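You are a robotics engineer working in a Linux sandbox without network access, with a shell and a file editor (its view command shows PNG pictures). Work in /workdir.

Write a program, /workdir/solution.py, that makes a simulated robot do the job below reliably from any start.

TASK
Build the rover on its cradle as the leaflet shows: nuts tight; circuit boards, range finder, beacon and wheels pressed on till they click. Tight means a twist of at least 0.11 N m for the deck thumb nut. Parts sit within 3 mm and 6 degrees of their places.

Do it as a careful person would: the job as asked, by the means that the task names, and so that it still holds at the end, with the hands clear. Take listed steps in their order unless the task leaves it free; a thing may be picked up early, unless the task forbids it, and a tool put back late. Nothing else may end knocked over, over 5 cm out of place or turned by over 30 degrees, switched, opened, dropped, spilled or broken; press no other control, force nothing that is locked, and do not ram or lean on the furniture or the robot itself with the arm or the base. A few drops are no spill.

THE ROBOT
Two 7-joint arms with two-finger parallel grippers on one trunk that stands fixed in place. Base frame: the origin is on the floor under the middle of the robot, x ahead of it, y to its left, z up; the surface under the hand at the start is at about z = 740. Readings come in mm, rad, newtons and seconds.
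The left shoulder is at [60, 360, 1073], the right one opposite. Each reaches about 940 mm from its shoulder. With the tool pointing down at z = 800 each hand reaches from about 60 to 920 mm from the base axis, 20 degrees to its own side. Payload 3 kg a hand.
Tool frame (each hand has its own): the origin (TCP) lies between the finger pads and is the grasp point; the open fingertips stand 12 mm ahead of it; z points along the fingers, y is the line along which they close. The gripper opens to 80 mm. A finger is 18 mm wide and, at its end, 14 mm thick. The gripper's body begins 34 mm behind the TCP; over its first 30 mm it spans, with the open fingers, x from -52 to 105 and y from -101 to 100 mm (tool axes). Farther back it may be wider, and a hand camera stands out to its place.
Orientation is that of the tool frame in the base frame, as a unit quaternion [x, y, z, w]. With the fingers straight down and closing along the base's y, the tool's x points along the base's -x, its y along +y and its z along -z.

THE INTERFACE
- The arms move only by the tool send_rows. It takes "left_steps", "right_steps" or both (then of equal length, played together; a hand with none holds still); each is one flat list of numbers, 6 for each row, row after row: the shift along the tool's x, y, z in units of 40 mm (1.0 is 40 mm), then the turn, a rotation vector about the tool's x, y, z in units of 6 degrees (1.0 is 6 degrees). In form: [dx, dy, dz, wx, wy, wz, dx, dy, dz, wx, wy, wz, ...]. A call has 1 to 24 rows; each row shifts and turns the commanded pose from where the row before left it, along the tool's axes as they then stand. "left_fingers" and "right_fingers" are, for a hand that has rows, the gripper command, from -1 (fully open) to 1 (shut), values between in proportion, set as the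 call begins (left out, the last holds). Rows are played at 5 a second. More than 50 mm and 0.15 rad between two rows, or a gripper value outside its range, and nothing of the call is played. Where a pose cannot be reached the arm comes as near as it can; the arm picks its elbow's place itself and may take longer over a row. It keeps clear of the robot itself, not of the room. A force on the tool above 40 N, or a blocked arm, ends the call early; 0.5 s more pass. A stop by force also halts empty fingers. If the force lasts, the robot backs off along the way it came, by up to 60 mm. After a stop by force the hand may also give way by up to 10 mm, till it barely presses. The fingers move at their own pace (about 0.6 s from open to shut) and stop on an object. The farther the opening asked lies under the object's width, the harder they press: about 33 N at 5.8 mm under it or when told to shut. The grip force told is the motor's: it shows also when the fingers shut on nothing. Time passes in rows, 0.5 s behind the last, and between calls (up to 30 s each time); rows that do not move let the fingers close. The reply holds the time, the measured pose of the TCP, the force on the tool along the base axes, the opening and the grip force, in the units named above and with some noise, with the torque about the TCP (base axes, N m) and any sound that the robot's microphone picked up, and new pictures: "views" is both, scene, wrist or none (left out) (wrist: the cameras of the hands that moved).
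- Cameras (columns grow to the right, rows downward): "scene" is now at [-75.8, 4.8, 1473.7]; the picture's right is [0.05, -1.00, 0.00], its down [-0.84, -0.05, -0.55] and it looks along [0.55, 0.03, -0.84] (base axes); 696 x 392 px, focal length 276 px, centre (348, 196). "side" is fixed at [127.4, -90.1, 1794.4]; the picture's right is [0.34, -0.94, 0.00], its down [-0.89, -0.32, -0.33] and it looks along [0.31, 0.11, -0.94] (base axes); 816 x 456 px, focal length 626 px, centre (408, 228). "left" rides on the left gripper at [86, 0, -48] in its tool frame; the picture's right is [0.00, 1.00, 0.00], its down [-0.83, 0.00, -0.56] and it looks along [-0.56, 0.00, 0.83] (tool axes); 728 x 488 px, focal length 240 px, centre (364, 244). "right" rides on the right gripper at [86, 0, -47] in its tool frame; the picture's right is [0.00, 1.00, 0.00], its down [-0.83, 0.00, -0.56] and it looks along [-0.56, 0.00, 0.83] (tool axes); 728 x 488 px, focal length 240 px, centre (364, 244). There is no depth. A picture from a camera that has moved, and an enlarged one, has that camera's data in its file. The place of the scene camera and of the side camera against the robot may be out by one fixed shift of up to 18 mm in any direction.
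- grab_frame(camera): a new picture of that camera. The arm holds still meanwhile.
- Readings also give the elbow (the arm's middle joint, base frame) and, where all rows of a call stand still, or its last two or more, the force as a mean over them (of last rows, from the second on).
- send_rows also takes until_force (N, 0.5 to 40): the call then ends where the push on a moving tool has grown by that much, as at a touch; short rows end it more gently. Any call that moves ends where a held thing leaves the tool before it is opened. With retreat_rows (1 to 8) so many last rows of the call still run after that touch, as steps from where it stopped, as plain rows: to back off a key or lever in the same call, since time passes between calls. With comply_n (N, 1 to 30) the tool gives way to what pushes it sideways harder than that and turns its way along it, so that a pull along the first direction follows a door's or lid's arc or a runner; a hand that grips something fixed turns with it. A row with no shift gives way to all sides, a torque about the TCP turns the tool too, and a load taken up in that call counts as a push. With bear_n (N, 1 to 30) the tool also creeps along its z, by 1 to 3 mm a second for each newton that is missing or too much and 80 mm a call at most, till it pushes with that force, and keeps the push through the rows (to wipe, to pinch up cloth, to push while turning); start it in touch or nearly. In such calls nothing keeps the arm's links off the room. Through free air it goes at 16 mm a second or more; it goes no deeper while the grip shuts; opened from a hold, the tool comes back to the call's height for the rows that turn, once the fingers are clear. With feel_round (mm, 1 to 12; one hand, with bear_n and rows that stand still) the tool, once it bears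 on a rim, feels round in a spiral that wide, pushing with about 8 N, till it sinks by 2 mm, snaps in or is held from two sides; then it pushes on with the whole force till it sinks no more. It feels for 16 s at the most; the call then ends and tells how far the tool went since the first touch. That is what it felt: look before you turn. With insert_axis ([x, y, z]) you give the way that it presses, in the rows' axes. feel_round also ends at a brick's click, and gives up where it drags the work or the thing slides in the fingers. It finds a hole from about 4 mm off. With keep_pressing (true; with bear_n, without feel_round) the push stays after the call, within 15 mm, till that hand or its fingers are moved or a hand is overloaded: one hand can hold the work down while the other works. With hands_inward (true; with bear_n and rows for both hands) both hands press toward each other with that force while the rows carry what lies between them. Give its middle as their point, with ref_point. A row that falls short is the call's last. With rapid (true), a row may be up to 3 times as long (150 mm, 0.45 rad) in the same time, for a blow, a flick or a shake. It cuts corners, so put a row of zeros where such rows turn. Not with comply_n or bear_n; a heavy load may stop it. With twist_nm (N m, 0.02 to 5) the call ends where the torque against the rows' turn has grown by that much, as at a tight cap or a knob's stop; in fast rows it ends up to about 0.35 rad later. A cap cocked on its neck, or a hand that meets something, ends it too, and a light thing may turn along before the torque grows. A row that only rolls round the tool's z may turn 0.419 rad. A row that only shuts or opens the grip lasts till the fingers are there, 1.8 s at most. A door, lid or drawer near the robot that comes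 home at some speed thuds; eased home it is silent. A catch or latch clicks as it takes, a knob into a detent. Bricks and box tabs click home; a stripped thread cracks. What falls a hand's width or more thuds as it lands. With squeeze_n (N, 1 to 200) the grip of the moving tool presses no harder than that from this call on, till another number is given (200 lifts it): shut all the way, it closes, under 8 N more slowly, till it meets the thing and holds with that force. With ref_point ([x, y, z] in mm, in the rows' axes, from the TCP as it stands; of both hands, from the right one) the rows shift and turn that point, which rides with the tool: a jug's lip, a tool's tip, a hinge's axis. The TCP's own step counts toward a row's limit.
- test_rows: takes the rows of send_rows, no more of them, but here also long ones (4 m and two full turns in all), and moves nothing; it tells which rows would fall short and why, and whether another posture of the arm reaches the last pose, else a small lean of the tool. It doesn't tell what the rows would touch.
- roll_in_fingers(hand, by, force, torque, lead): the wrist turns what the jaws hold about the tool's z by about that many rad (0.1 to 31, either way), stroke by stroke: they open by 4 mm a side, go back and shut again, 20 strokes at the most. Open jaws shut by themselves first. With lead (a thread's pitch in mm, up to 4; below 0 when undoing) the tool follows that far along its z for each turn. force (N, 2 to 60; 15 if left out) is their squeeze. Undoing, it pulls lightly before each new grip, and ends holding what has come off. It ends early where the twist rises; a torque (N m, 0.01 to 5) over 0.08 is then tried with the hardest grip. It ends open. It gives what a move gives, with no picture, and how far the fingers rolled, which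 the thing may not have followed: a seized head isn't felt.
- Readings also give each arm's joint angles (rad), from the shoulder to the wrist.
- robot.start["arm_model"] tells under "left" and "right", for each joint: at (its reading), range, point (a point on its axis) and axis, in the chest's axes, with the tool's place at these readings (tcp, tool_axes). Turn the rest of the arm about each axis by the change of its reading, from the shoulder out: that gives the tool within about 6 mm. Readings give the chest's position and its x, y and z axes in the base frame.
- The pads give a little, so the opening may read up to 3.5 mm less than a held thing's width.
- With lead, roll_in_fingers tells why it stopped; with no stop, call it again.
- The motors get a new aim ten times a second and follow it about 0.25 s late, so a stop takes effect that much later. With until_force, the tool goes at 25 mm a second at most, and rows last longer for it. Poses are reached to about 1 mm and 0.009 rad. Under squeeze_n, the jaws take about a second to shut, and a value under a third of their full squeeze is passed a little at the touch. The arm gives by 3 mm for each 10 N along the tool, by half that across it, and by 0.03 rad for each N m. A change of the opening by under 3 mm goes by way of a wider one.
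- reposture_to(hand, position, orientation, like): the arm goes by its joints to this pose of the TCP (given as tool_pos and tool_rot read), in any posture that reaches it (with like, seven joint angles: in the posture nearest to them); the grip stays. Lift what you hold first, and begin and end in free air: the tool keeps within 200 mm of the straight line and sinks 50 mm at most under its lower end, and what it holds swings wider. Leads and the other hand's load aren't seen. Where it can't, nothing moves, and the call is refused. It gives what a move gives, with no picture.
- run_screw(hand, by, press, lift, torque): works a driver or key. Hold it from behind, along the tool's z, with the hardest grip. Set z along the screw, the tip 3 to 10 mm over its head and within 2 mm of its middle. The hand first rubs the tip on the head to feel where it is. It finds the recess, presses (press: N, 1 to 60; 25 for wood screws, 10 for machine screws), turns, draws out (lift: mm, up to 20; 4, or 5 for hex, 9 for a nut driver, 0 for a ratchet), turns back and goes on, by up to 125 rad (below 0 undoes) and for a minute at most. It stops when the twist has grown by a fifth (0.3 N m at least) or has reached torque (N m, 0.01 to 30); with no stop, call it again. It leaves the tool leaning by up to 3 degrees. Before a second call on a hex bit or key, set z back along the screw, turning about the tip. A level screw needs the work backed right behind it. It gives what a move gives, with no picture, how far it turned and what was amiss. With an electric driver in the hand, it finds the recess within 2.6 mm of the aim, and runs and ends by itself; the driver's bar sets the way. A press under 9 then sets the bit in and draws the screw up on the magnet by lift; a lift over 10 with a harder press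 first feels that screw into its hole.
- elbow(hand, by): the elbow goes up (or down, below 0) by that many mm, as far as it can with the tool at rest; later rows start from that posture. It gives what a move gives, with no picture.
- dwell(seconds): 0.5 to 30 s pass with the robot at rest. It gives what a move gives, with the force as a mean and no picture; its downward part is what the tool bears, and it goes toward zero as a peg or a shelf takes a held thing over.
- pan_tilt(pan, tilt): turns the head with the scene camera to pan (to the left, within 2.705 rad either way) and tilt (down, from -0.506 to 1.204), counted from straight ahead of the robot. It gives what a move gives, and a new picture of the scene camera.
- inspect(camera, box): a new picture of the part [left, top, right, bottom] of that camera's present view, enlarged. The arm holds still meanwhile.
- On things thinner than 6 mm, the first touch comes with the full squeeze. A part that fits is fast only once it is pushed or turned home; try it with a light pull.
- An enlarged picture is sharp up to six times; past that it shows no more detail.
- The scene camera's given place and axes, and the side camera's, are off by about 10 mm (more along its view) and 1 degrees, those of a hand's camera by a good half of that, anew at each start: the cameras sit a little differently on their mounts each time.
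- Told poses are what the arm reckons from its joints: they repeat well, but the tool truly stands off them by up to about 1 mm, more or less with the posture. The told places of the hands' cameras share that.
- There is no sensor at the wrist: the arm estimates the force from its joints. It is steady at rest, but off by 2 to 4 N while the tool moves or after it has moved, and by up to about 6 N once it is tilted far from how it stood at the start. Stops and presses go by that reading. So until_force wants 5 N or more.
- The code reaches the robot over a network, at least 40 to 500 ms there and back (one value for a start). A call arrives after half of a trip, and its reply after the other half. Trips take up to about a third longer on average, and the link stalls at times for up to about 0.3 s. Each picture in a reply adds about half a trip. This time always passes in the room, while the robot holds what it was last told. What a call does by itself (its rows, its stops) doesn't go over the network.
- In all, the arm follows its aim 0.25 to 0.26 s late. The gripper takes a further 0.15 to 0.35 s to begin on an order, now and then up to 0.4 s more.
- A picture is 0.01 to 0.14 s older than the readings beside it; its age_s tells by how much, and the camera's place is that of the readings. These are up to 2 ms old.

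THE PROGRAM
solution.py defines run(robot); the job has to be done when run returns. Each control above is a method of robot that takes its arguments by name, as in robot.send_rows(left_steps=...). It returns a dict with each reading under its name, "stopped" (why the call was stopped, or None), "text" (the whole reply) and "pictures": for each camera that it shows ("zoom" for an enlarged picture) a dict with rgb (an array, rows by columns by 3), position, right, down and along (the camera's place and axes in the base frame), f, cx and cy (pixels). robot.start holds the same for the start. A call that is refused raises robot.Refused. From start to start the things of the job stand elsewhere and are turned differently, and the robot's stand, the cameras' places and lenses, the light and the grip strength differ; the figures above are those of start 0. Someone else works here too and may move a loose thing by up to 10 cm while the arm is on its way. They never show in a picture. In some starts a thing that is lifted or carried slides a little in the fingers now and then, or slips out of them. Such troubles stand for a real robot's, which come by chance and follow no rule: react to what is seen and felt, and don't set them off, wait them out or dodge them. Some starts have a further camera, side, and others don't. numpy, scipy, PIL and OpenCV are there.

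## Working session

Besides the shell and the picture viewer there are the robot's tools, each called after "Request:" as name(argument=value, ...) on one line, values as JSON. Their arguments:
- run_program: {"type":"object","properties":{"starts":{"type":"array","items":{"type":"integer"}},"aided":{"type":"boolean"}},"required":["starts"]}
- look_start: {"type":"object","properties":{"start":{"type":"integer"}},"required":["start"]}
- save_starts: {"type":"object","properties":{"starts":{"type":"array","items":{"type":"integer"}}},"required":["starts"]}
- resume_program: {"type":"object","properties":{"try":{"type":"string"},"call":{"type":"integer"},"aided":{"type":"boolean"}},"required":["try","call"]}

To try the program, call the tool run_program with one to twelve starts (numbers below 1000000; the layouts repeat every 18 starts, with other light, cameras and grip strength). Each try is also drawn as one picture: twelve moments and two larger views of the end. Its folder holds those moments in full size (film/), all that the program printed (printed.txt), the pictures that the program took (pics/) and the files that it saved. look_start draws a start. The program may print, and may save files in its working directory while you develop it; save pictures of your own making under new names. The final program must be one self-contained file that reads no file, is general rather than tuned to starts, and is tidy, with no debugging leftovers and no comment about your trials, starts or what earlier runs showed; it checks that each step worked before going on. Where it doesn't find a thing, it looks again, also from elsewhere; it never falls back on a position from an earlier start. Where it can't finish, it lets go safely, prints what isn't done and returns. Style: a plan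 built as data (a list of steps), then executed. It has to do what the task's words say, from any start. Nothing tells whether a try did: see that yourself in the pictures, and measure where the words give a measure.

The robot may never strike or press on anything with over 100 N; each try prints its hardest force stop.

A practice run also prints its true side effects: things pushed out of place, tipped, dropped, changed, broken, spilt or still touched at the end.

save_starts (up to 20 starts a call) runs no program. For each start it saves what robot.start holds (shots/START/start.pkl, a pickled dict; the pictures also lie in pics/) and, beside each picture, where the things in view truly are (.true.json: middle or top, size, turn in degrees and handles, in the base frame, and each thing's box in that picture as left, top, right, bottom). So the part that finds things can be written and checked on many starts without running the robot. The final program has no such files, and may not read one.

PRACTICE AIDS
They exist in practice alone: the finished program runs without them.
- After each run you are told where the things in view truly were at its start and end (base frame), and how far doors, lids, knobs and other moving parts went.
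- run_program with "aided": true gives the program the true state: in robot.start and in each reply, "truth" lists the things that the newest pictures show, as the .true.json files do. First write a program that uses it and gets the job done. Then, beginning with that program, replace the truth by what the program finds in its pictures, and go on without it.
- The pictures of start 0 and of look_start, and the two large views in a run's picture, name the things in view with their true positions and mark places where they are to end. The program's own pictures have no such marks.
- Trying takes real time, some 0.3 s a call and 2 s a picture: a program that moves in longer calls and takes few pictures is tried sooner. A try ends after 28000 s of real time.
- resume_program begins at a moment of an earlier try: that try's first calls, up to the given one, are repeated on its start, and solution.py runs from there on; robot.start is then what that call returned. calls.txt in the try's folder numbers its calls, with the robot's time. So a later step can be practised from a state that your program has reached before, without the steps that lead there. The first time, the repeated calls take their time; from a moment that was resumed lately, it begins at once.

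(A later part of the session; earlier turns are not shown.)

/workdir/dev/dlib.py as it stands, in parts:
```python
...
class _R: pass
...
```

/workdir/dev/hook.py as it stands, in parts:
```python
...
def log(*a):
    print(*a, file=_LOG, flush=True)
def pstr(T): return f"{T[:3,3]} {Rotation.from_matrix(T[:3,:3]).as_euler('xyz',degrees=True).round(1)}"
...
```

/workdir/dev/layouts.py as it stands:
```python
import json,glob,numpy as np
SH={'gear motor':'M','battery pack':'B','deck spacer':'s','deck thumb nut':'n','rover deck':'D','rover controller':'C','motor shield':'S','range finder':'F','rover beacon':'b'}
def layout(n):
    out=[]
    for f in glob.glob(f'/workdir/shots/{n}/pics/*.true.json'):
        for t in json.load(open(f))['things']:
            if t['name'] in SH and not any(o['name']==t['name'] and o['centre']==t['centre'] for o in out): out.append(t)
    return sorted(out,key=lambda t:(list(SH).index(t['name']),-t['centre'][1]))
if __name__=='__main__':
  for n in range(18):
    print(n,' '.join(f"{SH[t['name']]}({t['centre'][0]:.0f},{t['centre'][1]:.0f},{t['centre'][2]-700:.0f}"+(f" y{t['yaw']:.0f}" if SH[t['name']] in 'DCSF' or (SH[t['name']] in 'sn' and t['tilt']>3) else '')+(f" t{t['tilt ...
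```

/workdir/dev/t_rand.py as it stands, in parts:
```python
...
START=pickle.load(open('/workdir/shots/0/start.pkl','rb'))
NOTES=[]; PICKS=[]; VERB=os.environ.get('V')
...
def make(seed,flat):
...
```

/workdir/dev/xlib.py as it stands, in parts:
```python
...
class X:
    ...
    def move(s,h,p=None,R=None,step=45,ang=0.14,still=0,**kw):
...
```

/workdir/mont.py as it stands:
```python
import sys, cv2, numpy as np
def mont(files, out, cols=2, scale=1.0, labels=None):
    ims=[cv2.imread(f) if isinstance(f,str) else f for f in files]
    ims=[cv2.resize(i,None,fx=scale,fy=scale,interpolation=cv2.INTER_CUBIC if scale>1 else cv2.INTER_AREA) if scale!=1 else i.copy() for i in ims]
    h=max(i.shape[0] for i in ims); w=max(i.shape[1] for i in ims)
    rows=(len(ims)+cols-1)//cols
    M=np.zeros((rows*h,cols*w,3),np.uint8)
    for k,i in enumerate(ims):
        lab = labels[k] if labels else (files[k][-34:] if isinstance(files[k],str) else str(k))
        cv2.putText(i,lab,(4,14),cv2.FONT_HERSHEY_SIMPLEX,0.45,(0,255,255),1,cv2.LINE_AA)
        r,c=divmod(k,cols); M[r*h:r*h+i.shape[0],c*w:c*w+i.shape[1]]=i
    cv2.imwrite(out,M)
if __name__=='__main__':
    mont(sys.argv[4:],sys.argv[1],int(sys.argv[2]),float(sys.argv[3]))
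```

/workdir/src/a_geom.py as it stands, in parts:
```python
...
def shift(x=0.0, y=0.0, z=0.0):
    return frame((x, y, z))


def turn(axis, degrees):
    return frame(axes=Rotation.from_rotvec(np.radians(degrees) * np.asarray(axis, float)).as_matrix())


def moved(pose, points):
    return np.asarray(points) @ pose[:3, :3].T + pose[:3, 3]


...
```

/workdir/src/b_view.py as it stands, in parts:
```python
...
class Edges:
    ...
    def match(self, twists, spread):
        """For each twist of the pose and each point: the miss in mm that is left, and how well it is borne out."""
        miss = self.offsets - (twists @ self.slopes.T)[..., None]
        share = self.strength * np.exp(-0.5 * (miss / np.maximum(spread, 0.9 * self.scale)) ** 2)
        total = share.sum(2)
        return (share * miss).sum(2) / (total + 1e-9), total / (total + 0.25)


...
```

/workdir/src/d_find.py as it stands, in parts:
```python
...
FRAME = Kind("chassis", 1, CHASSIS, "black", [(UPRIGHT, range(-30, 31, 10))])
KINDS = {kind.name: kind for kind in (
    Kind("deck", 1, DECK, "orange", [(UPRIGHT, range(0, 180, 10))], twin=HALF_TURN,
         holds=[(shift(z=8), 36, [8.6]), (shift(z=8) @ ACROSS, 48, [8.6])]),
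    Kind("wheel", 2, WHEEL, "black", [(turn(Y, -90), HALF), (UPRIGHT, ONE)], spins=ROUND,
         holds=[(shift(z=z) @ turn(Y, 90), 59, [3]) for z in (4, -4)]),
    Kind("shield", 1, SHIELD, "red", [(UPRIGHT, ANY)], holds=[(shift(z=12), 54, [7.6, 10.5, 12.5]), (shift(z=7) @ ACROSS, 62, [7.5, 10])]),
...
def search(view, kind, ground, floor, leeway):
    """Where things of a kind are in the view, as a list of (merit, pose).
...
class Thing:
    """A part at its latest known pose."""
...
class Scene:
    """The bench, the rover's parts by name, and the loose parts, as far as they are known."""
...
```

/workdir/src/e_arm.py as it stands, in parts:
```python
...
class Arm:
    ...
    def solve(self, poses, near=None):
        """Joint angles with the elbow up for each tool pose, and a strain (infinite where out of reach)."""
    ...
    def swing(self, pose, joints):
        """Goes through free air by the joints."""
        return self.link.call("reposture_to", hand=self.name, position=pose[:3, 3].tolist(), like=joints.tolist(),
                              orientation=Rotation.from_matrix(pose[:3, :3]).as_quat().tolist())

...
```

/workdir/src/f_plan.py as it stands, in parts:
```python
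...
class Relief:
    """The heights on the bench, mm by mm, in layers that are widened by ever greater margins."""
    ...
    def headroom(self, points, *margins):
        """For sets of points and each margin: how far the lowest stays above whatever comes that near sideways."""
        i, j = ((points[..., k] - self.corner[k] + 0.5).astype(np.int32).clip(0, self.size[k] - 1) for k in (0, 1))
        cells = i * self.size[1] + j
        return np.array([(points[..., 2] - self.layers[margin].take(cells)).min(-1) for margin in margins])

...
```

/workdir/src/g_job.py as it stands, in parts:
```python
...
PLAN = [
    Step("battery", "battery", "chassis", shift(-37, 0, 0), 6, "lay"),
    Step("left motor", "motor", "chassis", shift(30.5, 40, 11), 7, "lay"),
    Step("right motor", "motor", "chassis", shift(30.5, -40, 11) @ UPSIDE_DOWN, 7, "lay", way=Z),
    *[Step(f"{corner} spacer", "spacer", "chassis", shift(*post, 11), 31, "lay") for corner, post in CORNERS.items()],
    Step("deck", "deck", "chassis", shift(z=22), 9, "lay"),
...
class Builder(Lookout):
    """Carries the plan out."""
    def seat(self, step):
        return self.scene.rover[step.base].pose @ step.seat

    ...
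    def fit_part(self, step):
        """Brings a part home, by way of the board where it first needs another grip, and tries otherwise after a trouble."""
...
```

```bash
cd /workdir; cat src/b_view.py
```

```text
# ----------------------------------------------------------------------------
# Pictures and the fitting of shapes to them
# ----------------------------------------------------------------------------

# For each material: the scatter of its hue, and its colours from shade to glare. Wood and mat lead with their usual one.
PALETTE = {
    "wood": (0.025, [(145, 115, 74), (205, 166, 110), (105, 82, 50), (72, 55, 33), (60, 41, 20), (42, 31, 17)]),
    "mat": (0.018, [(55, 72, 80), (84, 106, 116), (38, 50, 55), (24, 32, 35)]),
    "black": (0.035, [(11, 12, 11), (16, 13, 9), (29, 23, 14), (31, 29, 26), (41, 35, 27), (56, 53, 49)]),
    "yellow": (0.056, [(68, 45, 7), (73, 51, 16), (83, 54, 4), (154, 112, 15), (165, 122, 31), (172, 134, 50)]),
    "orange": (0.04, [(152, 61, 12), (149, 63, 20), (157, 70, 31), (149, 72, 40), (155, 83, 57), (167, 105, 81), (88, 36, 10)]),
    "red": (0.048, [(71, 22, 16), (103, 22, 16), (97, 26, 20), (114, 44, 38), (114, 59, 53), (134, 95, 86)]),
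    "green": (0.06, [(42, 69, 25), (53, 67, 28), (40, 85, 33), (39, 100, 38), (81, 114, 65)]),
    "blue": (0.05, [(22, 35, 49), (38, 43, 51), (18, 52, 75), (27, 52, 71), (36, 67, 106), (56, 79, 111), (75, 90, 109)]),
    "white": (0.03, [(160, 152, 131), (164, 161, 152), (225, 216, 192)]),
    "shade": (0.024, [(62, 60, 53), (84, 68, 46), (99, 84, 62), (101, 92, 76)]),
    "metal": (0.05, [(45, 42, 36), (81, 80, 74), (106, 84, 55), (125, 112, 87), (203, 196, 177)])}
TO_HUES = np.array([[1 / 3, 1, 0], [1 / 3, -1, -1], [1 / 3, 0, 1]], np.float32)


def tone(rgb):
    return np.log(np.asarray(rgb, np.float32) + 20)


def sample(image, pixels):
    maps = np.asarray(pixels, np.float32).reshape(len(pixels), -1, 2)
    values = cv2.remap(image, maps, None, cv2.INTER_LINEAR, borderMode=cv2.BORDER_REPLICATE)
    return values.reshape(np.shape(pixels)[:-1] + image.shape[2:])


class View:
    """One picture of a hand's camera."""

    def __init__(self, picture, tool, mount, opening):
        self.tool, self.camera, self.opening = tool, tool @ mount, opening
        self.hand = [(PALM, tool)] + [(FINGER, tool @ pose) for pose in finger_poses(opening)]
        self.hiders, self.table = self.hand, None
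        self.f, self.centre = picture["f"], np.array([picture["cx"], picture["cy"]]) - 0.5
        self.rgb, self.size = picture["rgb"], np.array(picture["rgb"].shape[1::-1])
        self.tones = cv2.GaussianBlur(tone(self.rgb), (0, 0), 0.9)
        self.grain = 1.5 * np.median(np.abs(np.diff(self.tones[::7], axis=1))) + 0.002

    def project(self, points):
        local = moved(inverse(self.camera), points)
        return self.centre + self.f * local[..., :2] / np.maximum(local[..., 2:], 1.0)

    def rays(self, pixels):
        flat = (np.asarray(pixels, float) - self.centre) / self.f
        return unit(np.concatenate([flat, np.ones_like(flat[..., :1])], -1)) @ self.camera[:3, :3].T

    def at_height(self, pixels, z):
        rays, eye = self.rays(pixels), self.camera[:3, 3]
        return eye + rays * (z - eye[2]) / np.minimum(rays[..., 2:], -0.02)

    def inside(self, pixels, margin=0):
        return ((pixels >= margin) & (pixels <= self.size - 1 - margin)).all(-1)

    def pixel_size(self, points):
        return moved(inverse(self.camera), points)[..., 2].clip(50).mean() / self.f

    def cast(self, shape, pose, pixels):
        return shape.cast(moved(inverse(pose), self.camera[:3, 3]), self.rays(pixels) @ pose[:3, :3])

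    def free_depth(self, pixels):
        """How far each pixel's ray goes before something other than the sought thing stops it."""
        eye, rays, depth = self.camera[:3, 3], self.rays(pixels), np.full(len(pixels), np.inf)
        for shape, pose in self.hiders:
            toward = moved(pose, shape.middle) - eye
            if (rays @ toward).max(initial=0) ** 2 >= toward @ toward - shape.radius ** 2:
                depth = np.minimum(depth, shape.cast(moved(inverse(pose), eye), rays @ pose[:3, :3])[0])
        return depth

    def covered(self):
        """The pixels that the hand and the known things take up."""
        mask = np.zeros(self.size[::-1], np.uint8)
        for shape, pose in self.hiders:
            for hull in shape.hulls:
                pixels = self.project(moved(pose, hull)).clip(-9000, 9000).astype(np.int32)
                if (moved(inverse(self.camera) @ pose, hull)[:, 2] > 1).any():
                    cv2.fillConvexPoly(mask, cv2.convexHull(pixels), 1)
        return cv2.dilate(mask, np.ones((5, 5), np.uint8))

    def sort_colours(self, ground, light):
        """Judges the light by the wood and mat among the ground points, then rates each colour in the picture."""
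        pixels = self.project(ground)
        pixels = pixels[self.inside(pixels)][:30000]
        usual = tone([PALETTE[name][1][0] for name in ("wood", "mat")])
        lights = (sample(self.tones, pixels)[:, None] - usual).reshape(-1, 3) if len(pixels) else np.zeros((0, 3))
        for tolerance in (0.15, 0.08, 0.05):
            alike = lights[np.linalg.norm((lights - light) @ TO_HUES[:, 1:], axis=1) < tolerance]
            if len(alike) > 0.05 * len(pixels):
                light = np.median(alike @ TO_HUES, axis=0) @ np.linalg.inv(TO_HUES)
        levels = ((cv2.GaussianBlur(self.tones, (0, 0), 0.8) - tone(0)) / 0.025).astype(np.int32)
        codes = (levels[..., 0] << 14) + (levels[..., 1] << 7) + levels[..., 2]
        present = np.bincount(codes.ravel()) > 0
        self.codes = (np.cumsum(present, dtype=np.int32) - 1)[codes]
        hues = ((((np.flatnonzero(present)[:, None] >> [14, 7, 0]) & 127) + 0.5) * 0.025 + tone(0)) @ TO_HUES
        density = []
        for scatter, colours in PALETTE.values():
            scatter = np.hypot(scatter, 0.015 + self.grain)
            apart = (hues[:, None] - np.minimum(tone(colours) + light, tone(255)) @ TO_HUES) / [0.22, scatter, scatter]
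            density.append((1 + (apart ** 2).sum(2).min(1) / 8) ** -5.5 * (0.04 / scatter) ** 2)
        density = np.array(density)
        rivalry = np.where(np.arange(len(density)) <= MAT, 2.0, 0.3)[:, None] * density
        rivals = np.array([np.delete(rivalry, [i, METAL], 0).max(0) for i in range(len(density))])
        self.table = np.vstack([density / (density + rivals + 0.002), np.full(len(hues), 0.5)]).T.astype(np.float32)
        self.table[:, SHADE] = self.table[:, [WHITE, SHADE]].max(1)
        self.table[:, METAL] = 0.6 * (density[METAL] / (density[METAL] + 0.01)) * (1 - 0.5 * self.table[:, :2].max(1))
        return light

    def likeness(self, pixels, material=slice(None)):
        """From 0 to 1: how much the pixels look like a material, or like each."""
        x, y = np.moveaxis(np.round(pixels).clip(0, self.size - 1).astype(int), -1, 0)
        return self.table[self.codes[y, x], material]


def doubt(across, up, tilt, yaw, axes=np.eye(3)):
    """The covariance of a pose that is known to within so many mm and degrees; across and tilt may be pairs."""
    spread = np.kron(np.eye(2), axes) * np.r_[np.ones(2) * across, up, np.radians(np.r_[np.ones(2) * tilt, yaw])]
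    return spread @ spread.T


class Edges:
    """The visible edge points of a shape in a view, each with the picture's edges found beside it."""

    def __init__(self, view, shape, pose, reach):
        self.view = view
        eye = view.camera[:3, 3]
        scale = view.pixel_size(moved(pose, shape.corners))
        points, along = shape.outline(moved(inverse(pose), eye), 4 * scale)
        world = moved(pose, points)
        pixels = view.project(world)
        world, along, pixels = (values[view.inside(pixels, 3)] for values in (world, along, pixels))
        across = unit(view.project(world + 0.1 * along @ pose[:3, :3].T) - pixels)[:, ::-1] * [1, -1]
        distance = np.linalg.norm(world - eye, axis=1)
        (depth_a, face_a), (depth_b, face_b) = (view.cast(shape, pose, pixels + s * across) for s in (-0.8, 0.8))
        kinds = shape.looks(np.c_[face_a, face_b], pose)
        creased = (shape.normals[face_a] * shape.normals[face_b]).sum(1) < 0.9
        keep = np.maximum(depth_a, depth_b) > distance - 0.4 - 3 * scale
        keep &= np.where((kinds < 0).any(1), (kinds >= 0).any(1), creased | (shape.materials[face_a] != shape.materials[face_b]))
        for s in (-1, 1):
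            keep[keep] = view.free_depth(pixels[keep] + s * across[keep] * (2 + 0.3 / scale)) > distance[keep] - 1.5
        self.points, self.across, self.kinds, self.count = world[keep], across[keep], kinds[keep], keep.sum()
        if self.count:
            local = moved(inverse(view.camera), self.points)
            self.scale = local[:, 2:] / view.f
            direction = np.c_[self.across, -(self.across * local[:, :2]).sum(1) / local[:, 2]] @ view.camera[:3, :3].T
            self.slopes = np.c_[direction, np.cross(self.points - pose[:3, 3], direction)]
            self.noise = (0.05 + 0.5 * scale) ** 2 * (1 + self.count / 60)
            self.bias = doubt(0.1, 0.1, 0.1, 0.1)
            self.bias[:3, :3] += np.outer(pose[:3, 3] - eye, pose[:3, 3] - eye) * (0.15 / shape.radius) ** 2
            self.search(pixels[keep], max(reach / scale, 4.0))

    def search(self, pixels, reach):
        """Keeps the four likeliest edges on the line across each point."""
        view, across = self.view, self.across
        steps = np.arange(-np.ceil(reach) - 2, np.ceil(reach) + 3)
        line = pixels[:, None] + steps[:, None] * across[:, None]
        aside = (across[:, ::-1] * [1, -1])[:, None]
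        tones = sum(sample(view.tones, line + k * aside) for k in (-2, 0, 2)) / 3
        slope = np.linalg.norm(tones[:, 2:] - tones[:, :-2], axis=2) / 2
        before, here, after = slope[:, :-2], slope[:, 1:-1], slope[:, 2:]
        peak = (here > before) & (here >= after)
        offsets = steps[2:-2] + np.where(peak, 0.5 * (after - before) / np.maximum(2 * here - before - after, 1e-6), 0)
        strength = (here - 1.5 * view.grain).clip(0)
        strength = peak * strength / (strength + 0.03) * view.inside(line[:, 2:-2], 2)
        strength *= np.minimum(1, 1.5 * here / cv2.dilate(here, np.ones((1, 9), np.uint8)).clip(1e-6))
        if view.table is not None:
            strength *= self.colour_support(line[:, 2:-2])
        best = np.argsort(-strength * np.exp(-0.5 * (offsets / reach) ** 2), axis=1)[:, :4]
        self.strength = np.take_along_axis(strength, best, 1)
        self.offsets = np.take_along_axis(offsets, best, 1) * self.scale

    def colour_support(self, line):
        """How well the colours on both sides of each place on the lines suit the expected materials."""
        support = np.ones(line.shape[:2])
        for side, sign in enumerate((-1, 1)):
            own, other = self.kinds[:, [side]], self.kinds[:, [1 - side]]
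            pixels = line + sign * 3 * self.across[:, None]
            support *= np.where(own >= 0, np.minimum(1, 0.25 + 1.5 * self.view.likeness(pixels, own)),
                                1 - 0.6 * self.view.likeness(pixels, other) * (other < METAL))
        return support

    def match(self, twists, spread):
        """For each twist of the pose and each point: the miss in mm that is left, and how well it is borne out."""
        miss = self.offsets - (twists @ self.slopes.T)[..., None]
        share = self.strength * np.exp(-0.5 * (miss / np.maximum(spread, 0.9 * self.scale)) ** 2)
        total = share.sum(2)
        return (share * miss).sum(2) / (total + 1e-9), total / (total + 0.25)


def fit(sights, pose, covariance, reach, expected=None):
    """Draws the pose to where the shapes' edges are in the views; sights lists (view, shape).

    Each stage halves the reach, and follows several first guesses side by side.
    Gives the pose and the share of the edges that the pictures bear out.
    """
    expected, prior, support = pose if expected is None else expected, inverse(covariance), 0.0
    around = np.radians(range(0, 360, 45))
    guesses = np.zeros((len(around) + 1, 6))
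    guesses[1:, :3] = np.c_[np.cos(around), np.sin(around)] @ sights[-1][0].camera[:3, :2].T
    for span in reach / 2 ** np.arange(np.ceil(np.log2(max(reach / 0.6, 1))) + 1):
        seen = [edges for edges in (Edges(view, shape, pose, span) for view, shape in sights) if edges.count > 5]
        if not seen:
            break
        twists, home = 0.6 * span * guesses, twist_between(pose, expected)
        for spread in span * np.array([0.5, 0.4, 0.3, 0.25, 0.2, 0.2]):
            information, pull = prior, ((home - twists) @ prior)[..., None]
            for edges in seen:
                miss, weight = edges.match(twists, spread)
                weighted = edges.slopes.T * weight[:, None] / edges.noise
                sure = weighted @ edges.slopes
                damping = inverse(np.eye(6) + sure @ edges.bias)
                information, pull = information + damping @ sure, pull + damping @ (weighted @ miss[..., None])
            twists = twists + np.linalg.solve(information, pull)[..., 0]
        supports = np.hstack([edges.match(twists, max(0.15 * span, 0.12))[1] for edges in seen]).mean(1)
        supports -= 0.01 * np.log1p(((twists - home) @ prior * (twists - home)).sum(1))
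        pose, support = nudged(pose, twists[supports.argmax()]), supports.max()
    return pose, support


def best_fit(sights, pose, covariance, reach, expected=None):
    """The best of several fits that set out from all round the pose."""
    expected = pose if expected is None else expected
    steps = np.vstack([np.zeros(3), np.eye(3), -np.eye(3)]) @ sights[-1][0].tool[:3, :3].T
    return max((fit(sights, shift(*0.8 * reach * step) @ pose, covariance, reach, expected) for step in steps),
               key=lambda result: result[1])


def belied(view, shape, pose):
    """Whether the view should show the shape at this pose, and does not."""
    edges = Edges(view, shape, pose, 1.0)
    return edges.count > 40 and edges.match(np.zeros((1, 6)), 0.3)[1].mean() < 0.25


def calibrate(views):
    """The camera's true mount, from pictures of the fingers at different openings with the arm at rest."""
    grid = np.arange(-18, 19, 2.0)
    offsets = np.array(list(itertools.product(grid, grid, grid)))
    pad = Shape(FINGER.solids[:1]).skin(4.0)
    greys, score = [cv2.GaussianBlur(view.tones.mean(2), (0, 0), 2) for view in views], 0
    for view, grey in zip(views, greys):
        view.hiders, view.camera = [], inverse(view.tool) @ view.camera
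        points = np.vstack([moved(pose, pad) for pose in finger_poses(view.opening)])
        darker = np.max(greys, axis=0) - grey
        score = score + sample(darker.clip(0, 0.5) - grey, view.project(points + offsets[:, None])).mean(1)
    sights = [(view, Shape([solid for pose in finger_poses(view.opening) for solid in placed(pose, FINGER.solids)]))
              for view in views]
    pose, support = fit(sights, shift(*offsets[score.argmax()]), doubt(8, 8, 1.5, 1.5), 4.0)
    return inverse(pose) @ views[0].camera, support
```

View /workdir/v/ov.png

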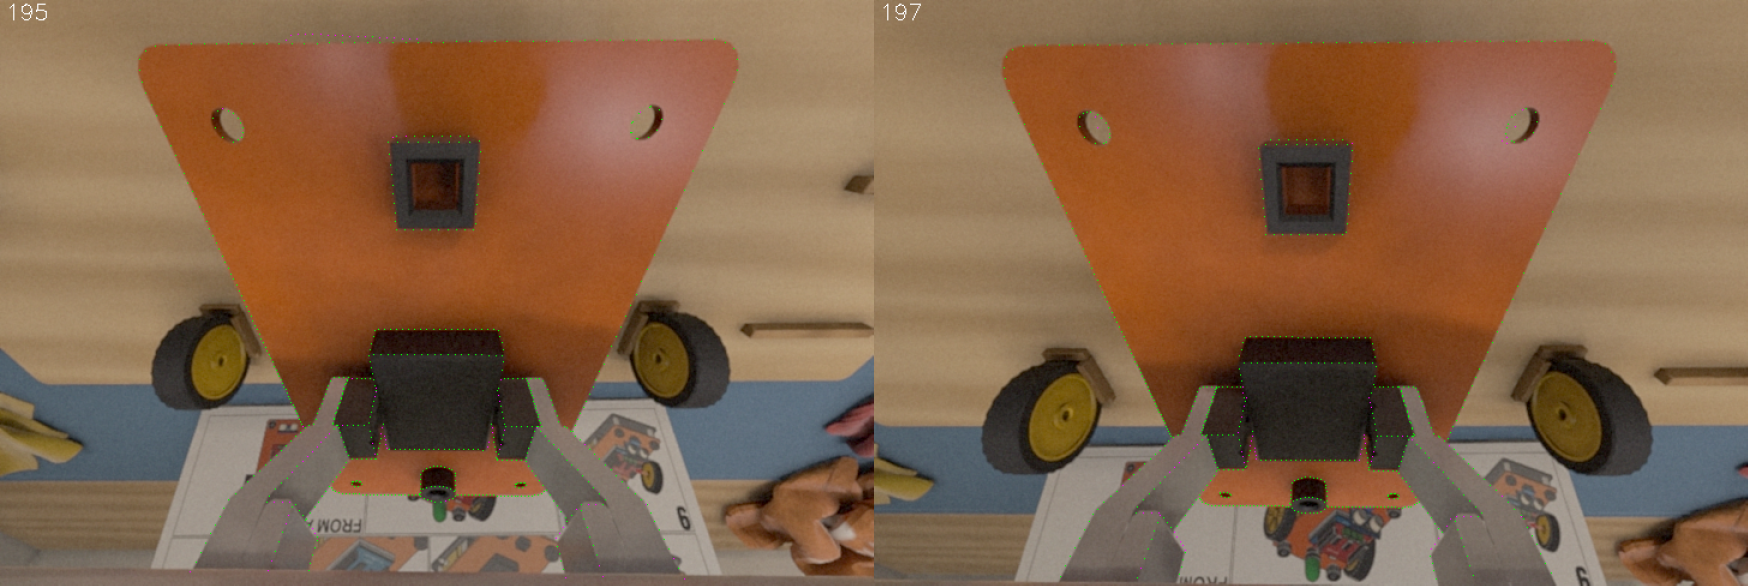

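```bash
cd /workdir; cat > dev/rv.sh <<'E'
#!/bin/bash
# rover refits during the deck step
for d in "$@"; do echo "== $d"; sed -n '/=== deck/,/=== rear left nut/p' $d/log.txt | grep "^ *rover\|TROUBLE\|short " | sed 's/  */ /g; s/ at .*//' | head -${N:-4} | cut -c1-110; done
E
chmod +x dev/rv.sh; N=5 dev/rv.sh runs/020_start1{64,62,65,69,70,74,77,78,82}; for d in runs/01[6-9]* runs/020*; do n=$(sed -n '/=== deck/,/=== rear left nut/p' $d/log.txt | grep "^ *rover" | grep -c NO); t=$(sed -n '/=== deck/,/=== rear left nut/p' $d/log.txt | grep -c "feel_round"); echo -n "$(basename $d):$n/$t "; done
```

```text
== runs/020_start164
 rover v[213] s=0.51 d=[-0.25 -0.48 0.52] [ 0.3 0.1 -0. ]
 rover v[213, 215] s=0.49 d=[-0.03 0.18 -0.4 ] [ 0. 0. -0.]
 short 0.75 off [0.39 0.52 0. ] [-0.3 -0.1 0.1]
 rover v[220] s=0.50 d=[ 0.12 -0.16 0.35] [-0.1 -0.1 -0.1]
== runs/020_start162
 rover v[246] s=0.55 d=[-0.28 -1.13 0.14] [0.2 0. 0.2]
 rover v[246, 248] s=0.55 d=[ 0.17 -0.13 -0.13] [-0.1 0.1 0.1]
 short 0.35 off [ 0.37 -0.04 -0. ] [ 0.1 -0.1 -0.3]
 rover v[253] s=0.52 d=[-0.1 -0. 0.29] [-0.1 -0.1 0. ]
== runs/020_start165
 rover v[218] s=0.00 NO d=[0. 0. 0.] [0. 0. 0.]
 rover v[218] s=0.00 d=[ 2.8 -1.52 -0.34] [0.1 0.2 0.4]
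 rover v[218, 220] s=0.00 NO d=[0. 0. 0.] [0. 0. 0.]
 rover v[218, 220] s=0.48 d=[ 0.11 -1.58 7.83] [-0. -0.4 1.2]
 short 2.64 off [ 0.41 -0.34 0. ] [0. 0.1 0.1]
== runs/020_start169
 rover v[190] s=0.00 NO d=[0. 0. 0.] [0. 0. 0.]
 rover v[190] s=0.00 NO d=[0. 0. 0.] [0. 0. 0.]
 rover v[190, 192] s=0.00 NO d=[0. 0. 0.] [0. 0. 0.]
 rover v[190, 192] s=0.00 NO d=[0. 0. 0.] [0. 0. 0.]
 short 2.26 off [0.38 0.03 0. ] [0.1 0.1 0. ]
== runs/020_start170
 rover v[205] s=0.00 NO d=[0. 0. 0.] [0. 0. 0.]
 rover v[205] s=0.00 d=[ 5.18 -0.4 -0.78] [-0.3 -0.1 0. ]
 rover v[205, 207] s=0.00 NO d=[0. 0. 0.] [0. 0. 0.]
 rover v[205, 207] s=0.00 d=[2.88 1.73 0.66] [ 0. -0.1 -0.4]
 short 9.33 off [ 0.62 -0.7 0. ] [-0. -0. -0.3]
== runs/020_start174
 !! TROUBLE stopped in row 3 (left hand): the held thing left the tool; the commanded pose is now the measured
 rover v[199] s=0.48 d=[-0.36 -0.88 0.29] [-0.1 0.2 0.1]
 rover v[199, 201] s=0.48 d=[ 0.04 0.08 -0.21] [0. 0.2 0. ]
 short 0.74 off [ 0.43 -0.03 0. ] [-0.2 -0. 0.3]
 rover v[206] s=0.51 d=[ 0.11 -0.01 0.19] [-0.3 -0.1 -0.1]
== runs/020_start177
 rover v[183] s=0.55 d=[-0.84 0.17 0.78] [0.3 0.3 0.1]
 rover v[183, 185] s=0.49 d=[ 0.25 -0.52 -0.29] [ 0. 0. -0.]
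 short 0.62 off [-0.51 -0.16 0. ] [ 0.1 -0. 0. ]
 rover v[190] s=0.52 d=[-0.47 0.44 0.13] [ 0. -0.1 0.2]
== runs/020_start178
 rover v[239] s=0.56 d=[-1.82 0.7 0.15] [0. 0.5 0. ]
 rover v[239, 241] s=0.58 d=[ 0.07 -0.11 -0.07] [-0. 0.1 0. ]
 short 0.15 off [ 0.39 -0.3 -0. ] [0.1 0. 0.2]
 rover v[246] s=0.53 d=[-0.02 0.06 0.42] [ 0.1 0. -0. ]
== runs/020_start182
 rover v[204] s=0.61 d=[0.71 0.69 0.97] [-0.2 -0. 0.3]
 rover v[204, 206] s=0.54 d=[-0.04 -0.06 0.01] [-0. 0.1 0. ]
 short 0.63 off [-0.31 0.14 -0. ] [ 0.1 0. -0.2]
 rover v[211] s=0.59 d=[-0.39 -0.34 -1.15] [ 0. 0.1 -0. ]
016_start112:6/0 016_start113:4/0 016_start114:0/0 016_start115:4/0 016_start116:4/0 016_start117:0/0 017_start112:4/2 017_start113:4/0 017_start114:0/1 017_start117:4/5 018_start121:8/1 018_start122:0/0 018_start123:0/0 018_start124:0/0 018_start126:0/0 018_start129:4/1 018_start130:0/1 018_start131:0/0 018_start132:0/0 018_start133:4/0 018_start134:4/0 018_start135:0/0 019_start144:0/0 019_start145:0/0 019_start146:0/0 019_start147:0/0 019_start151:4/1 019_start152:4/0 019_start154:4/0 019_start155:0/0 019_start156:0/0 019_start159:0/0 019_start160:0/0 019_start161:0/0 020_start162:0/0 020_start164:0/0 020_start165:8/0 020_start169:4/0 020_start170:13/4 020_start174:0/0 020_start175:14/2 020_start177:0/0 020_start178:0/0 020_start182:0/0 020_start200:0/0 020_start218:0/0 
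```

```bash
cd /workdir; cat dev/dlib.py | head -30; for d in runs/01[6-9]* runs/020*; do sed -n '/=== deck/,/=== rear left nut/p' $d/log.txt | awk -v d=$(basename $d) '/plan .* deck direct=True/{p=$0} /^ *rover/{ if(!s){s=1; match(p,/w=[0-9]+/); w=substr(p,RSTART,RLENGTH); n=split(p,a,/[][]/); split(a[8],e," "); printf "%s %s yaw %s first %s ", d, w, e[3], ($0 ~ /NO/)?"NO":"seen"} last=$0} /feel_round/{f++} END{split(last,b," "); match(last,/s=[0-9.]+( NO)?/); print "feel", f+0, "last", substr(last,RSTART,RLENGTH)}'; done | sort -k2,2 -k4,4n
```

```text
import os,sys,pickle,glob,json,time
os.environ['OMP_NUM_THREADS']='1'; os.environ['OPENBLAS_NUM_THREADS']='1'
sys.path.insert(0,'/workdir')
from mont import mont
for f in sorted(glob.glob('/workdir/src/[a-z]_*.py')): exec(compile(open(f).read(),f,'exec'))
np.set_printoptions(precision=2,suppress=True,linewidth=200)
def told(d): 
    return frame(d['position'],Rotation.from_matrix(np.array([d['right'],d['down'],d['along']]).T).as_matrix())
def loadpic(path):
    d=pickle.load(open(path+'.pkl','rb')); d['rgb']=cv2.imread(path+'.png')[...,::-1].copy(); return d
def draw(view,items,img=None,up=1,gain=1.0):
    img=(view.rgb[...,::-1].astype(np.float32)*gain).clip(0,255).astype(np.uint8) if img is None else img
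    if up!=1: img=cv2.resize(img,None,fx=up,fy=up,interpolation=cv2.INTER_CUBIC)
    img=np.ascontiguousarray(img)
    for shape,pose in items:
        e=Edges(view,shape,pose,1)
        if not e.count: continue
        w=e.match(np.zeros((1,6)),.2)[1][0]
        for p,k in zip(view.project(e.points),w):
            q=(p+.5)*up-.5
            img[int(round(q[1])),int(round(q[0]))]=(0,255,0) if k>.4 else (255,0,255)
    return img

def pstr(T): return f"{T[:3,3]} {Rotation.from_matrix(T[:3,:3]).as_euler('xyz',degrees=True)}"
def loadview(path,mount=MOUNT,**k):
    d=loadpic(path); v=View(d,d['tool'],mount,d['opening'],**k); v.name=path; return v
RUNS=sorted(glob.glob('/workdir/runs/008_*'),key=lambda p:int(p.split('start')[-1]))
exec(open('/workdir/dev/layouts.py').read().split("if __name__")[0])
def truth_chassis(r):
    L=layout(int(r.split('start')[-1])%18); m=[t['centre'] for t in L if t['name']=='gear motor']
feel 0 last 
feel 0 last 
019_start145 w=36 yaw -180. first seen feel 0 last s=0.51
017_start113 w=36 yaw -179.8 first NO feel 0 last s=0.50
016_start113 w=36 yaw -179.7 first NO feel 0 last s=0.44
017_start112 w=36 yaw -1.2 first NO feel 2 last s=0.53
020_start170 w=36 yaw -1.1 first NO feel 4 last s=0.58
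018_start130 w=36 yaw -0.8 first seen feel 1 last s=0.38
019_start151 w=36 yaw -0.8 first NO feel 1 last s=0.44
020_start169 w=36 yaw -0.5 first NO feel 0 last s=0.26
016_start112 w=36 yaw 0. first NO feel 0 last s=0.18 NO
016_start116 w=36 yaw -0. first NO feel 0 last s=0.47
020_start165 w=36 yaw 0. first NO feel 0 last s=0.49
018_start133 w=36 yaw 0.2 first NO feel 0 last s=0.51
019_start152 w=36 yaw 0.2 first NO feel 0 last s=0.48
019_start154 w=36 yaw 0.2 first NO feel 0 last s=0.52
018_start129 w=36 yaw 0.3 first NO feel 1 last s=0.54
018_start134 w=36 yaw 0.3 first NO feel 0 last s=0.46
016_start115 w=36 yaw 1.2 first NO feel 0 last s=0.52
020_start175 w=36 yaw 179.4 first NO feel 2 last s=0.08 NO
018_start121 w=36 yaw 179.9 first NO feel 1 last s=0.27
020_start218 w=48 yaw -90.3 first seen feel 0 last s=0.51
020_start174 w=48 yaw -90.2 first seen feel 0 last s=0.51
020_start200 w=48 yaw -90.1 first seen feel 0 last s=0.52
018_start122 w=48 yaw -90. first seen feel 0 last s=0.51
020_start164 w=48 yaw -90. first seen feel 0 last s=0.50
019_start161 w=48 yaw -89.9 first seen feel 0 last s=0.53
018_start131 w=48 yaw 89.1 first seen feel 0 last s=0.52
019_start155 w=48 yaw 89.4 first seen feel 0 last s=0.57
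018_start123 w=48 yaw 89.5 first seen feel 0 last s=0.55
018_start132 w=48 yaw 89.6 first seen feel 0 last s=0.63
019_start144 w=48 yaw 89.6 first seen feel 0 last s=0.47
019_start146 w=48 yaw 89.6 first seen feel 0 last s=0.58
020_start177 w=48 yaw 89.7 first seen feel 0 last s=0.52
019_start159 w=48 yaw 89.8 first seen feel 0 last s=0.57
016_start114 w=48 yaw 89.9 first seen feel 0 last s=0.57
016_start117 w=48 yaw 89.9 first seen feel 0 last s=0.58
018_start124 w=48 yaw 89.9 first seen feel 0 last s=0.55
019_start156 w=48 yaw 89.9 first seen feel 0 last s=0.53
019_start160 w=48 yaw 89.9 first seen feel 0 last s=0.59
020_start182 w=48 yaw 90. first seen feel 0 last s=0.59
017_start114 w=48 yaw 90.2 first seen feel 1 last s=0.51
017_start117 w=48 yaw 90.2 first seen feel 5 last s=0.24 NO
020_start178 w=48 yaw 90.2 first seen feel 0 last s=0.53
018_start135 w=48 yaw 90.3 first seen feel 0 last s=0.46
020_start162 w=48 yaw 90.3 first seen feel 0 last s=0.52
```

```bash
cd /workdir; cat dev/t_rand.py; cat dev/t.py | head -40
```

```text
# kinematic dry run on random layouts: t_rand.py first last [flat]
exec(open('/workdir/dev/dlib.py').read())
START=pickle.load(open('/workdir/shots/0/start.pkl','rb'))
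NOTES=[]; PICKS=[]; VERB=os.environ.get('V')
def put(arm,pose,joints):
    r=arm.link.readings; r[arm.name+'_tool_pos']=pose[:3,3].copy(); r[arm.name+'_tool_rot']=Rotation.from_matrix(pose[:3,:3]).as_quat(); r[arm.name+'_joint angles']=joints
    return {'stopped':None}
Arm.swing=put
def glide(self,pose,stride=25,**k):
    lim=self.limits; self.limits=lim-[[.1,.1,.1,.4,.1,.25,.1],[-.1]*7]
    (j,),(s,)=self.solve(pose,self.joints); self.limits=lim
    if not np.isfinite(s): NOTES.append(f'glide? {self.name} {pose[:3,3].round()} t{tilt(pose):.0f} q{j.round(1)}')
    return put(self,pose,j)
Arm.glide=glide
def jaws(self,o): self.link.readings[self.name+'_gripper_width']=min(o,80) or B.move.width-.5
Arm.jaws=jaws; Arm.bear=lambda *a,**k:None
Builder.look=lambda *a,**k:None; Scene.refit=lambda *a,**k:1.0; belied=lambda *a:False
Builder.sight=Builder.check_grip=Builder.check_seated=lambda *a:None
Builder.lay=Builder.press=Builder.screw=lambda *a:True
def refind(self,arm,thing): thing.pose=shift(*RNG.normal(0,.3,2),0)@thing.pose
Builder.refind=refind
def survey(self,offset=(0,0,0)):
    for arm in self.arms:
        st=pointing_down((0,0,0),90*arm.side,20); st[:3,3]=moved(self.scene.bench,np.add((-30,225,370),offset)*(1,arm.side,1))-(st@MOUNT)[:3,3]; self.travel(arm,st); arm.jaws(80)
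Builder.survey=survey
_sd=Builder.set_down
def set_down(self,goal,joints):
    th=self.held; _sd(self,goal,joints); th.pose=goal
    if th.kind.slack:
        k=np.abs(goal[2,:3]).argmax(); a=goal[:3,k]*np.sign(goal[2,k]); ax=np.cross(a,Z)
        if np.linalg.norm(ax)>.05: R=Rotation.from_rotvec(unit(ax)*np.arcsin(np.linalg.norm(ax))).as_matrix(); th.pose=shift(*goal[:2,3],self.scene.bench[2,3]+BOARD_TOP)@th.kind.resting(frame(axes=R@goal[:3,:3]))
Builder.set_down=set_down
_pk=Builder.pick
def pick(self,step):
    _pk(self,step); m=self.move; PICKS.append(self.held.kind.name)
    if VERB: a,c=m.start@m.grip,m.goal@m.grip; print(f'    {step.name:18} {self.held.kind.name} {m.arm.name[0]} {m.direct} w{m.width} grip {m.grip[:3,3].round(1)} take {a[:3,3].round()} t{tilt(a):.0f} leave {c[:3,3].round()} t{tilt(c):.0f}')
Builder.pick=pick
_ti=Trouble.__init__
def ti(self,*a): NOTES.append('!'+a[0]); _ti(self,*a)
Trouble.__init__=ti
def make(seed,flat):
    global RNG
    RNG=rng=np.random.default_rng(seed); C=shift(rng.choice([480,530,580,630,680]),rng.choice([0,0,-50,-150]),775.8); sc=Scene(C); K=KINDS
    sc.loose=[Thing(K['deck'],C@shift(10,262,-18))]+[Thing(K['motor'],C@shift(-49,148*s,-17)@(UPRIGHT if s>0 else UPSIDE_DOWN)) for s in SIDES]
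    def drop(kind,lie,box):
        rel=Relief(sc); sk=kind.skin
        for _ in range(3000):
            p=C@shift(rng.uniform(*box[0]),rng.uniform(*box[1]),0)@turn(Z,rng.uniform(0,360))@kind.resting(lie); pts=moved(p,sk); pb=sc.past_board(pts)
            if pb.min()<1 and pb.max()>-1 or moved(inverse(C),pts)[:,0].min()<-238: continue
            p=shift(z=BOARD_TOP if pb.max()<0 else MAT_TOP)@p
            if rel.headroom(moved(p,sk)[None],4)[0,0]>-.1: sc.loose.append(Thing(kind,shift(z=6*(kind.name=='shield'))@p)); return
        raise SystemError
    for s in SIDES:
        if rng.random()<flat: drop(K['wheel'],[UPRIGHT,UPSIDE_DOWN,turn(X,90)][rng.integers(3)],((-20,140),sorted((s*70,s*230))))
        else: sc.loose.append(Thing(K['wheel'],C@shift(60,150*s,2)@turn(X,-90*s)))
    def lie(*o): return o[rng.choice(len(o)//2,p=o[1::2])*2]
    for n in ('battery','controller','shield'): drop(K[n],UPRIGHT,((-200,180),(-450,-40)))
    drop(K['finder'],lie(UPRIGHT,.76,turn(Y,90),.12,turn(Y,-85),.12),((-220,60),(-270,370)))
    drop(K['beacon'],lie(turn(Y,93),1.),((-200,-60),(-220,270))) if rng.random()<.2 else None
    if not any(t.kind is K['beacon'] for t in sc.loose): drop(K['beacon'],UPRIGHT,((-200,-60),(-220,270)))
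    for _ in range(4): drop(K['nut'],lie(UPRIGHT,.87,turn(Y,90),.1,UPSIDE_DOWN,.03),((-228,160),(-430,120)))
    for _ in range(4): drop(K['spacer'],lie(UPRIGHT,.85,turn(Y,90),.15),((-230,140),(-110,390)))
    return sc
if __name__=='__main__':
  for seed in range(int(sys.argv[1]),int(sys.argv[2])+1):
    rb=_R(); rb.start=START; B=Builder(rb); B.scene=make(seed,float((sys.argv+[0])[3])); t0=time.process_time(); res='ok'; out=[]; PICKS.clear()
    for a in B.arms: a.swing(a.home,a.solve(a.home)[0][0])
    for st in PLAN:
        NOTES.clear(); n=len(PICKS)
        try: B.fit_part(st)
        except Trouble as e:
            res='FAIL'; th=[t for t in B.scene.loose if t.kind is st.kind][0]
            out.append(f'   FAIL {st.name} {e} at {(th.centre-B.scene.bench[:3,3]).round()} abs {th.centre.round()} t{tilt(th.pose):.0f} z{th.pose[2,2]:.0f} near {[(o.kind.name,round(np.linalg.norm(o.centre-th.centre))) for o in B.scene.loose if o is not th and np.linalg.norm(o.centre-th.centre)<110]} picks {PICKS[n:]}')
            B.scene.loose.remove(th); th.pose=B.seat(st); B.scene.rover[st.name]=th; B.held=None
            for a in B.arms: a.swing(a.home,a.solve(a.home)[0][0])
            continue
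        if NOTES or len(PICKS)-n>3: out.append(f'   {st.name} picks {PICKS[n:]} {list(dict.fromkeys(NOTES))[:3]}')
    print(seed,res,B.scene.bench[:2,3],'picks',len(PICKS),f'{time.process_time()-t0:.0f}s',*['\n'+o for o in out],flush=True)
__name__='x'
exec(open('/workdir/dev/t_rand.py').read())
for seed in range(6):
  for roll in (90,180):
    rb=_R(); rb.start=START; B=Builder(rb); B.scene=sc=make(seed,0); PICKS.clear(); NOTES.clear(); t0=time.process_time()
    for a in B.arms: a.swing(a.home,a.solve(a.home)[0][0])
    m=sc.loose[1]; K=m.kind
    m.pose=sc.bench@shift(-60,105,BOARD_TOP)@turn(Z,seed*50)@K.resting(turn(X,roll))
    sc.loose=[t for t in sc.loose if t is m or np.linalg.norm(t.centre-m.centre)>70 or t.kind is K]
    try: B.fit_part(PLAN[1]); r='ok'
    except Trouble as e: r=str(e)
    print(seed,roll,sc.bench[:2,3],r,len(PICKS),NOTES[:2],f'{time.process_time()-t0:.0f}s',flush=True)
```

```bash
cd /workdir; cat > dev/t3.py <<'E'
__name__='x'
exec(open('/workdir/dev/t_rand.py').read())
ALL=list(KINDS['deck'].holds); step=[s for s in PLAN if s.name=='deck'][0]
for seed in range(int(sys.argv[1]),int(sys.argv[2])):
  out=[]
  for holds in (ALL[1:],ALL):
    KINDS['deck'].holds=holds
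    rb=_R(); rb.start=START; B=Builder(rb); B.scene=sc=make(seed,0); PICKS.clear(); NOTES.clear(); t0=time.process_time()
    for a in B.arms: a.swing(a.home,a.solve(a.home)[0][0])
    deck=sc.loose.pop(0); K=deck.kind
    for s in PLAN[:7]:
        t=[t for t in sc.loose if t.kind is s.kind][0]; sc.loose.remove(t); t.pose=B.seat(s); sc.rover[s.name]=t
    rel=Relief(sc); rng=np.random.default_rng(seed)
    for _ in range(3000):
        p=sc.bench@shift(rng.uniform(-100,160),rng.uniform(160,400),-18)@turn(Z,rng.choice([0,180])+rng.normal(0,20))
        if rel.headroom(moved(p,K.skin)[None],4)[0,0]>-.1: break
    deck.pose=p; sc.loose.append(deck)
    try: B.fit_part(step); r='ok'
    except Trouble as e: r=str(e)
    out.append(f'{r} {PICKS} w{B.move and B.move.width} {NOTES[:1]}')
    if r=='ok' and len(PICKS)==1: break
  if len(out)>1: print(seed,sc.bench[:2,3],(p-sc.bench)[:2,3].round(),np.degrees(np.arctan2(p[1,0],p[0,0])).round(),*out,sep=' | ',flush=True)
print('done')
E
(timeout 500 python dev/t3.py 0 60 > /tmp/a.txt 2>&1 &) ; timeout 500 python dev/t3.py 60 120 > /tmp/b.txt 2>&1; sleep 15; cat /tmp/a.txt /tmp/b.txt
```

```text
done
done
```

```bash
cd /workdir; python - <<'E'
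import glob,re,collections
import numpy as np
for f in sorted(glob.glob('runs/01[6-9]*/log.txt')+glob.glob('runs/020*/log.txt')):
    if '175' in f: continue
    step='start'; out=[]
    for l in open(f):
        if l.startswith('==='): step=l[4:].split(' after')[0]
        m=re.match(r'\s+rover v\[(.*?)\] s=([\d.-]+)( NO)? d=\[(.*?)\] \[(.*?)\]',l)
        if m and step not in('deck','start'):
            d=np.array(m[4].split(),float)
            if m[3]: out.append(f'{step}:{m[1]} NO {m[2]}')
            elif np.abs(d).max()>3.5: out.append(f'{step}:{m[1]} s{m[2]} d{d.round(1)}')
    if out: print(f[5:17],' | '.join(out)[:400])
E
```

```text
017_start114 front right spacer:149, 156 NO 0.00
017_start117 right wheel:271, 278 s0.28 d[-1.8  4.5  2. ] | right wheel:291, 298 NO 0.23 | right wheel:311, 318 NO 0.25 | right wheel:331, 338 NO 0.22 | right wheel:351, 358 NO 0.24
019_start145 battery:38 NO 0.24 | battery:38 s0.58 d[-6.9 -9.  12.6]
019_start146 beacon:377, 384 NO 0.23 | beacon:475, 482 NO 0.00 | beacon:517, 524 NO 0.00 | beacon:559, 566 NO 0.23 | beacon:615, 622 NO 0.23 | beacon:839, 846 NO 0.00 | beacon:895, 902 NO 0.25 | beacon:937, 944 NO 0.00
019_start147 left motor:76 NO 0.09 | left motor:76 NO 0.09 | left motor:76, 78 NO 0.06 | left motor:76, 78 NO 0.06 | left motor:85, 93 NO 0.01
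019_start152 rear right nut:245 s0.53 d[-4.7  0.3 -0.2]
019_start160 controller:427 s0.59 d[-3.9 -2.2  0.1]
020_start162 front right nut:366 s0.47 d[-4.6 -3.2 -0.5]
020_start200 battery:53 s0.65 d[ 1.1 -2.4 -3.9] | front right spacer:168, 176 s0.37 d[-0.4 -0.5  4.3] | front right spacer:192 s0.56 d[ 0.1 -2.2 -5.2]
```

```bash
cd /workdir; cat > dev/t4.py <<'E'
__name__='x'
exec(open('/workdir/dev/t_rand.py').read())
import re
KINDS['deck'].holds=KINDS['deck'].holds[-1:]; step=[s for s in PLAN if s.name=='deck'][0]; seen=set()
K=dict(KINDS,chassis=FRAME)
for f in sorted(glob.glob('/workdir/runs/0[12]*/log.txt'))[::-1]:
    m=re.search(r'=== deck after call (\d+)',open(f).read()); L=int(f.split('start')[1].split('/')[0])%18
    if not m or L in seen: continue
    try: d=pickle.load(open(f.replace('log.txt',f'state_{m[1]}.pkl'),'rb'))['scene']
    except Exception as e: continue
    seen.add(L)
    rb=_R(); rb.start=START; B=Builder(rb); make(0,0); B.scene=s=Scene(d['bench']); s.leaflet=d['leaflet']; PICKS.clear(); NOTES.clear()
    s.rover={n:Thing(K[k],p) for n,(k,p) in d['rover'].items()}; s.loose=[Thing(K[k],p) for k,p in d['loose']]
    for a in B.arms: a.swing(a.home,a.solve(a.home)[0][0])
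    try: B.fit_part(step); r='ok'
    except Trouble as e: r=str(e)
    m=B.move; print(L,r,PICKS,NOTES[:1],m.arm.name,pstr(m.start@m.grip),m.start_joints[6].round(1),m.goal_joints[6].round(1))
E
python dev/t4.py
```

```text
2 ok ['deck'] [] right [640.04 111.16 772.35] [180.     0.   -89.83] -0.9 -1.2
16 ok ['deck'] [] left [590.03 209.99 772.45] [180.     0.    90.07] -1.3 -0.9
15 ok ['deck'] [] left [589.37 260.44 772.95] [-180.      0.     90.03] -1.4 -1.0
13 ok ['deck'] [] left [612.14 297.65 769.88] [-170.81   -0.78   93.04] -1.4 -0.9
12 ok ['deck'] [] left [540.78 211.26 772.68] [-180.      0.     90.05] -1.3 -0.8
8 ok ['beacon', 'deck'] [] left [606.84 229.5  772.66] [-180.      0.   -105.32] 1.5 -0.9
7 ok ['deck'] [] left [693.31 290.68 773.69] [-180.     0.   -99.3] 1.5 -1.0
3 ok ['deck'] [] left [753.53 305.08 770.6 ] [171.16  -7.59 -75.13] 1.7 -0.9
0 ok ['deck'] [] left [490.12 260.26 772.9 ] [-180.      0.     90.17] -1.3 -0.9
17 ok ['deck'] [] right [639.89 109.9  772.27] [-180.      0.    -90.05] -0.9 -1.2
11 ok ['deck'] [] left [490.62 260.22 773.15] [180.     0.    90.05] -1.3 -0.9
10 ok ['deck'] [] left [636.58 272.97 772.72] [-180.      0.    -97.35] 1.6 -1.0
1 ok ['deck'] [] left [690.12 210.4  771.73] [180.     0.    90.02] -1.3 -1.0
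9 ok ['deck'] [] left [590.53 209.99 772.46] [180.     0.    90.05] -1.3 -0.9
6 ok ['deck'] [] left [590.22 210.71 772.34] [180.     0.    90.12] -1.3 -0.9
5 ok ['deck'] [] right [628.8  143.91 773.28] [-180.      0.    -90.87] -0.8 -1.2
4 ok ['deck'] [] left [616.47 146.43 768.97] [171.04  -9.24 -82.32] 1.7 -0.6
14 ok ['deck'] [] right [690.56 110.94 772.07] [-180.    0.  -90.] -0.9 -1.2
```

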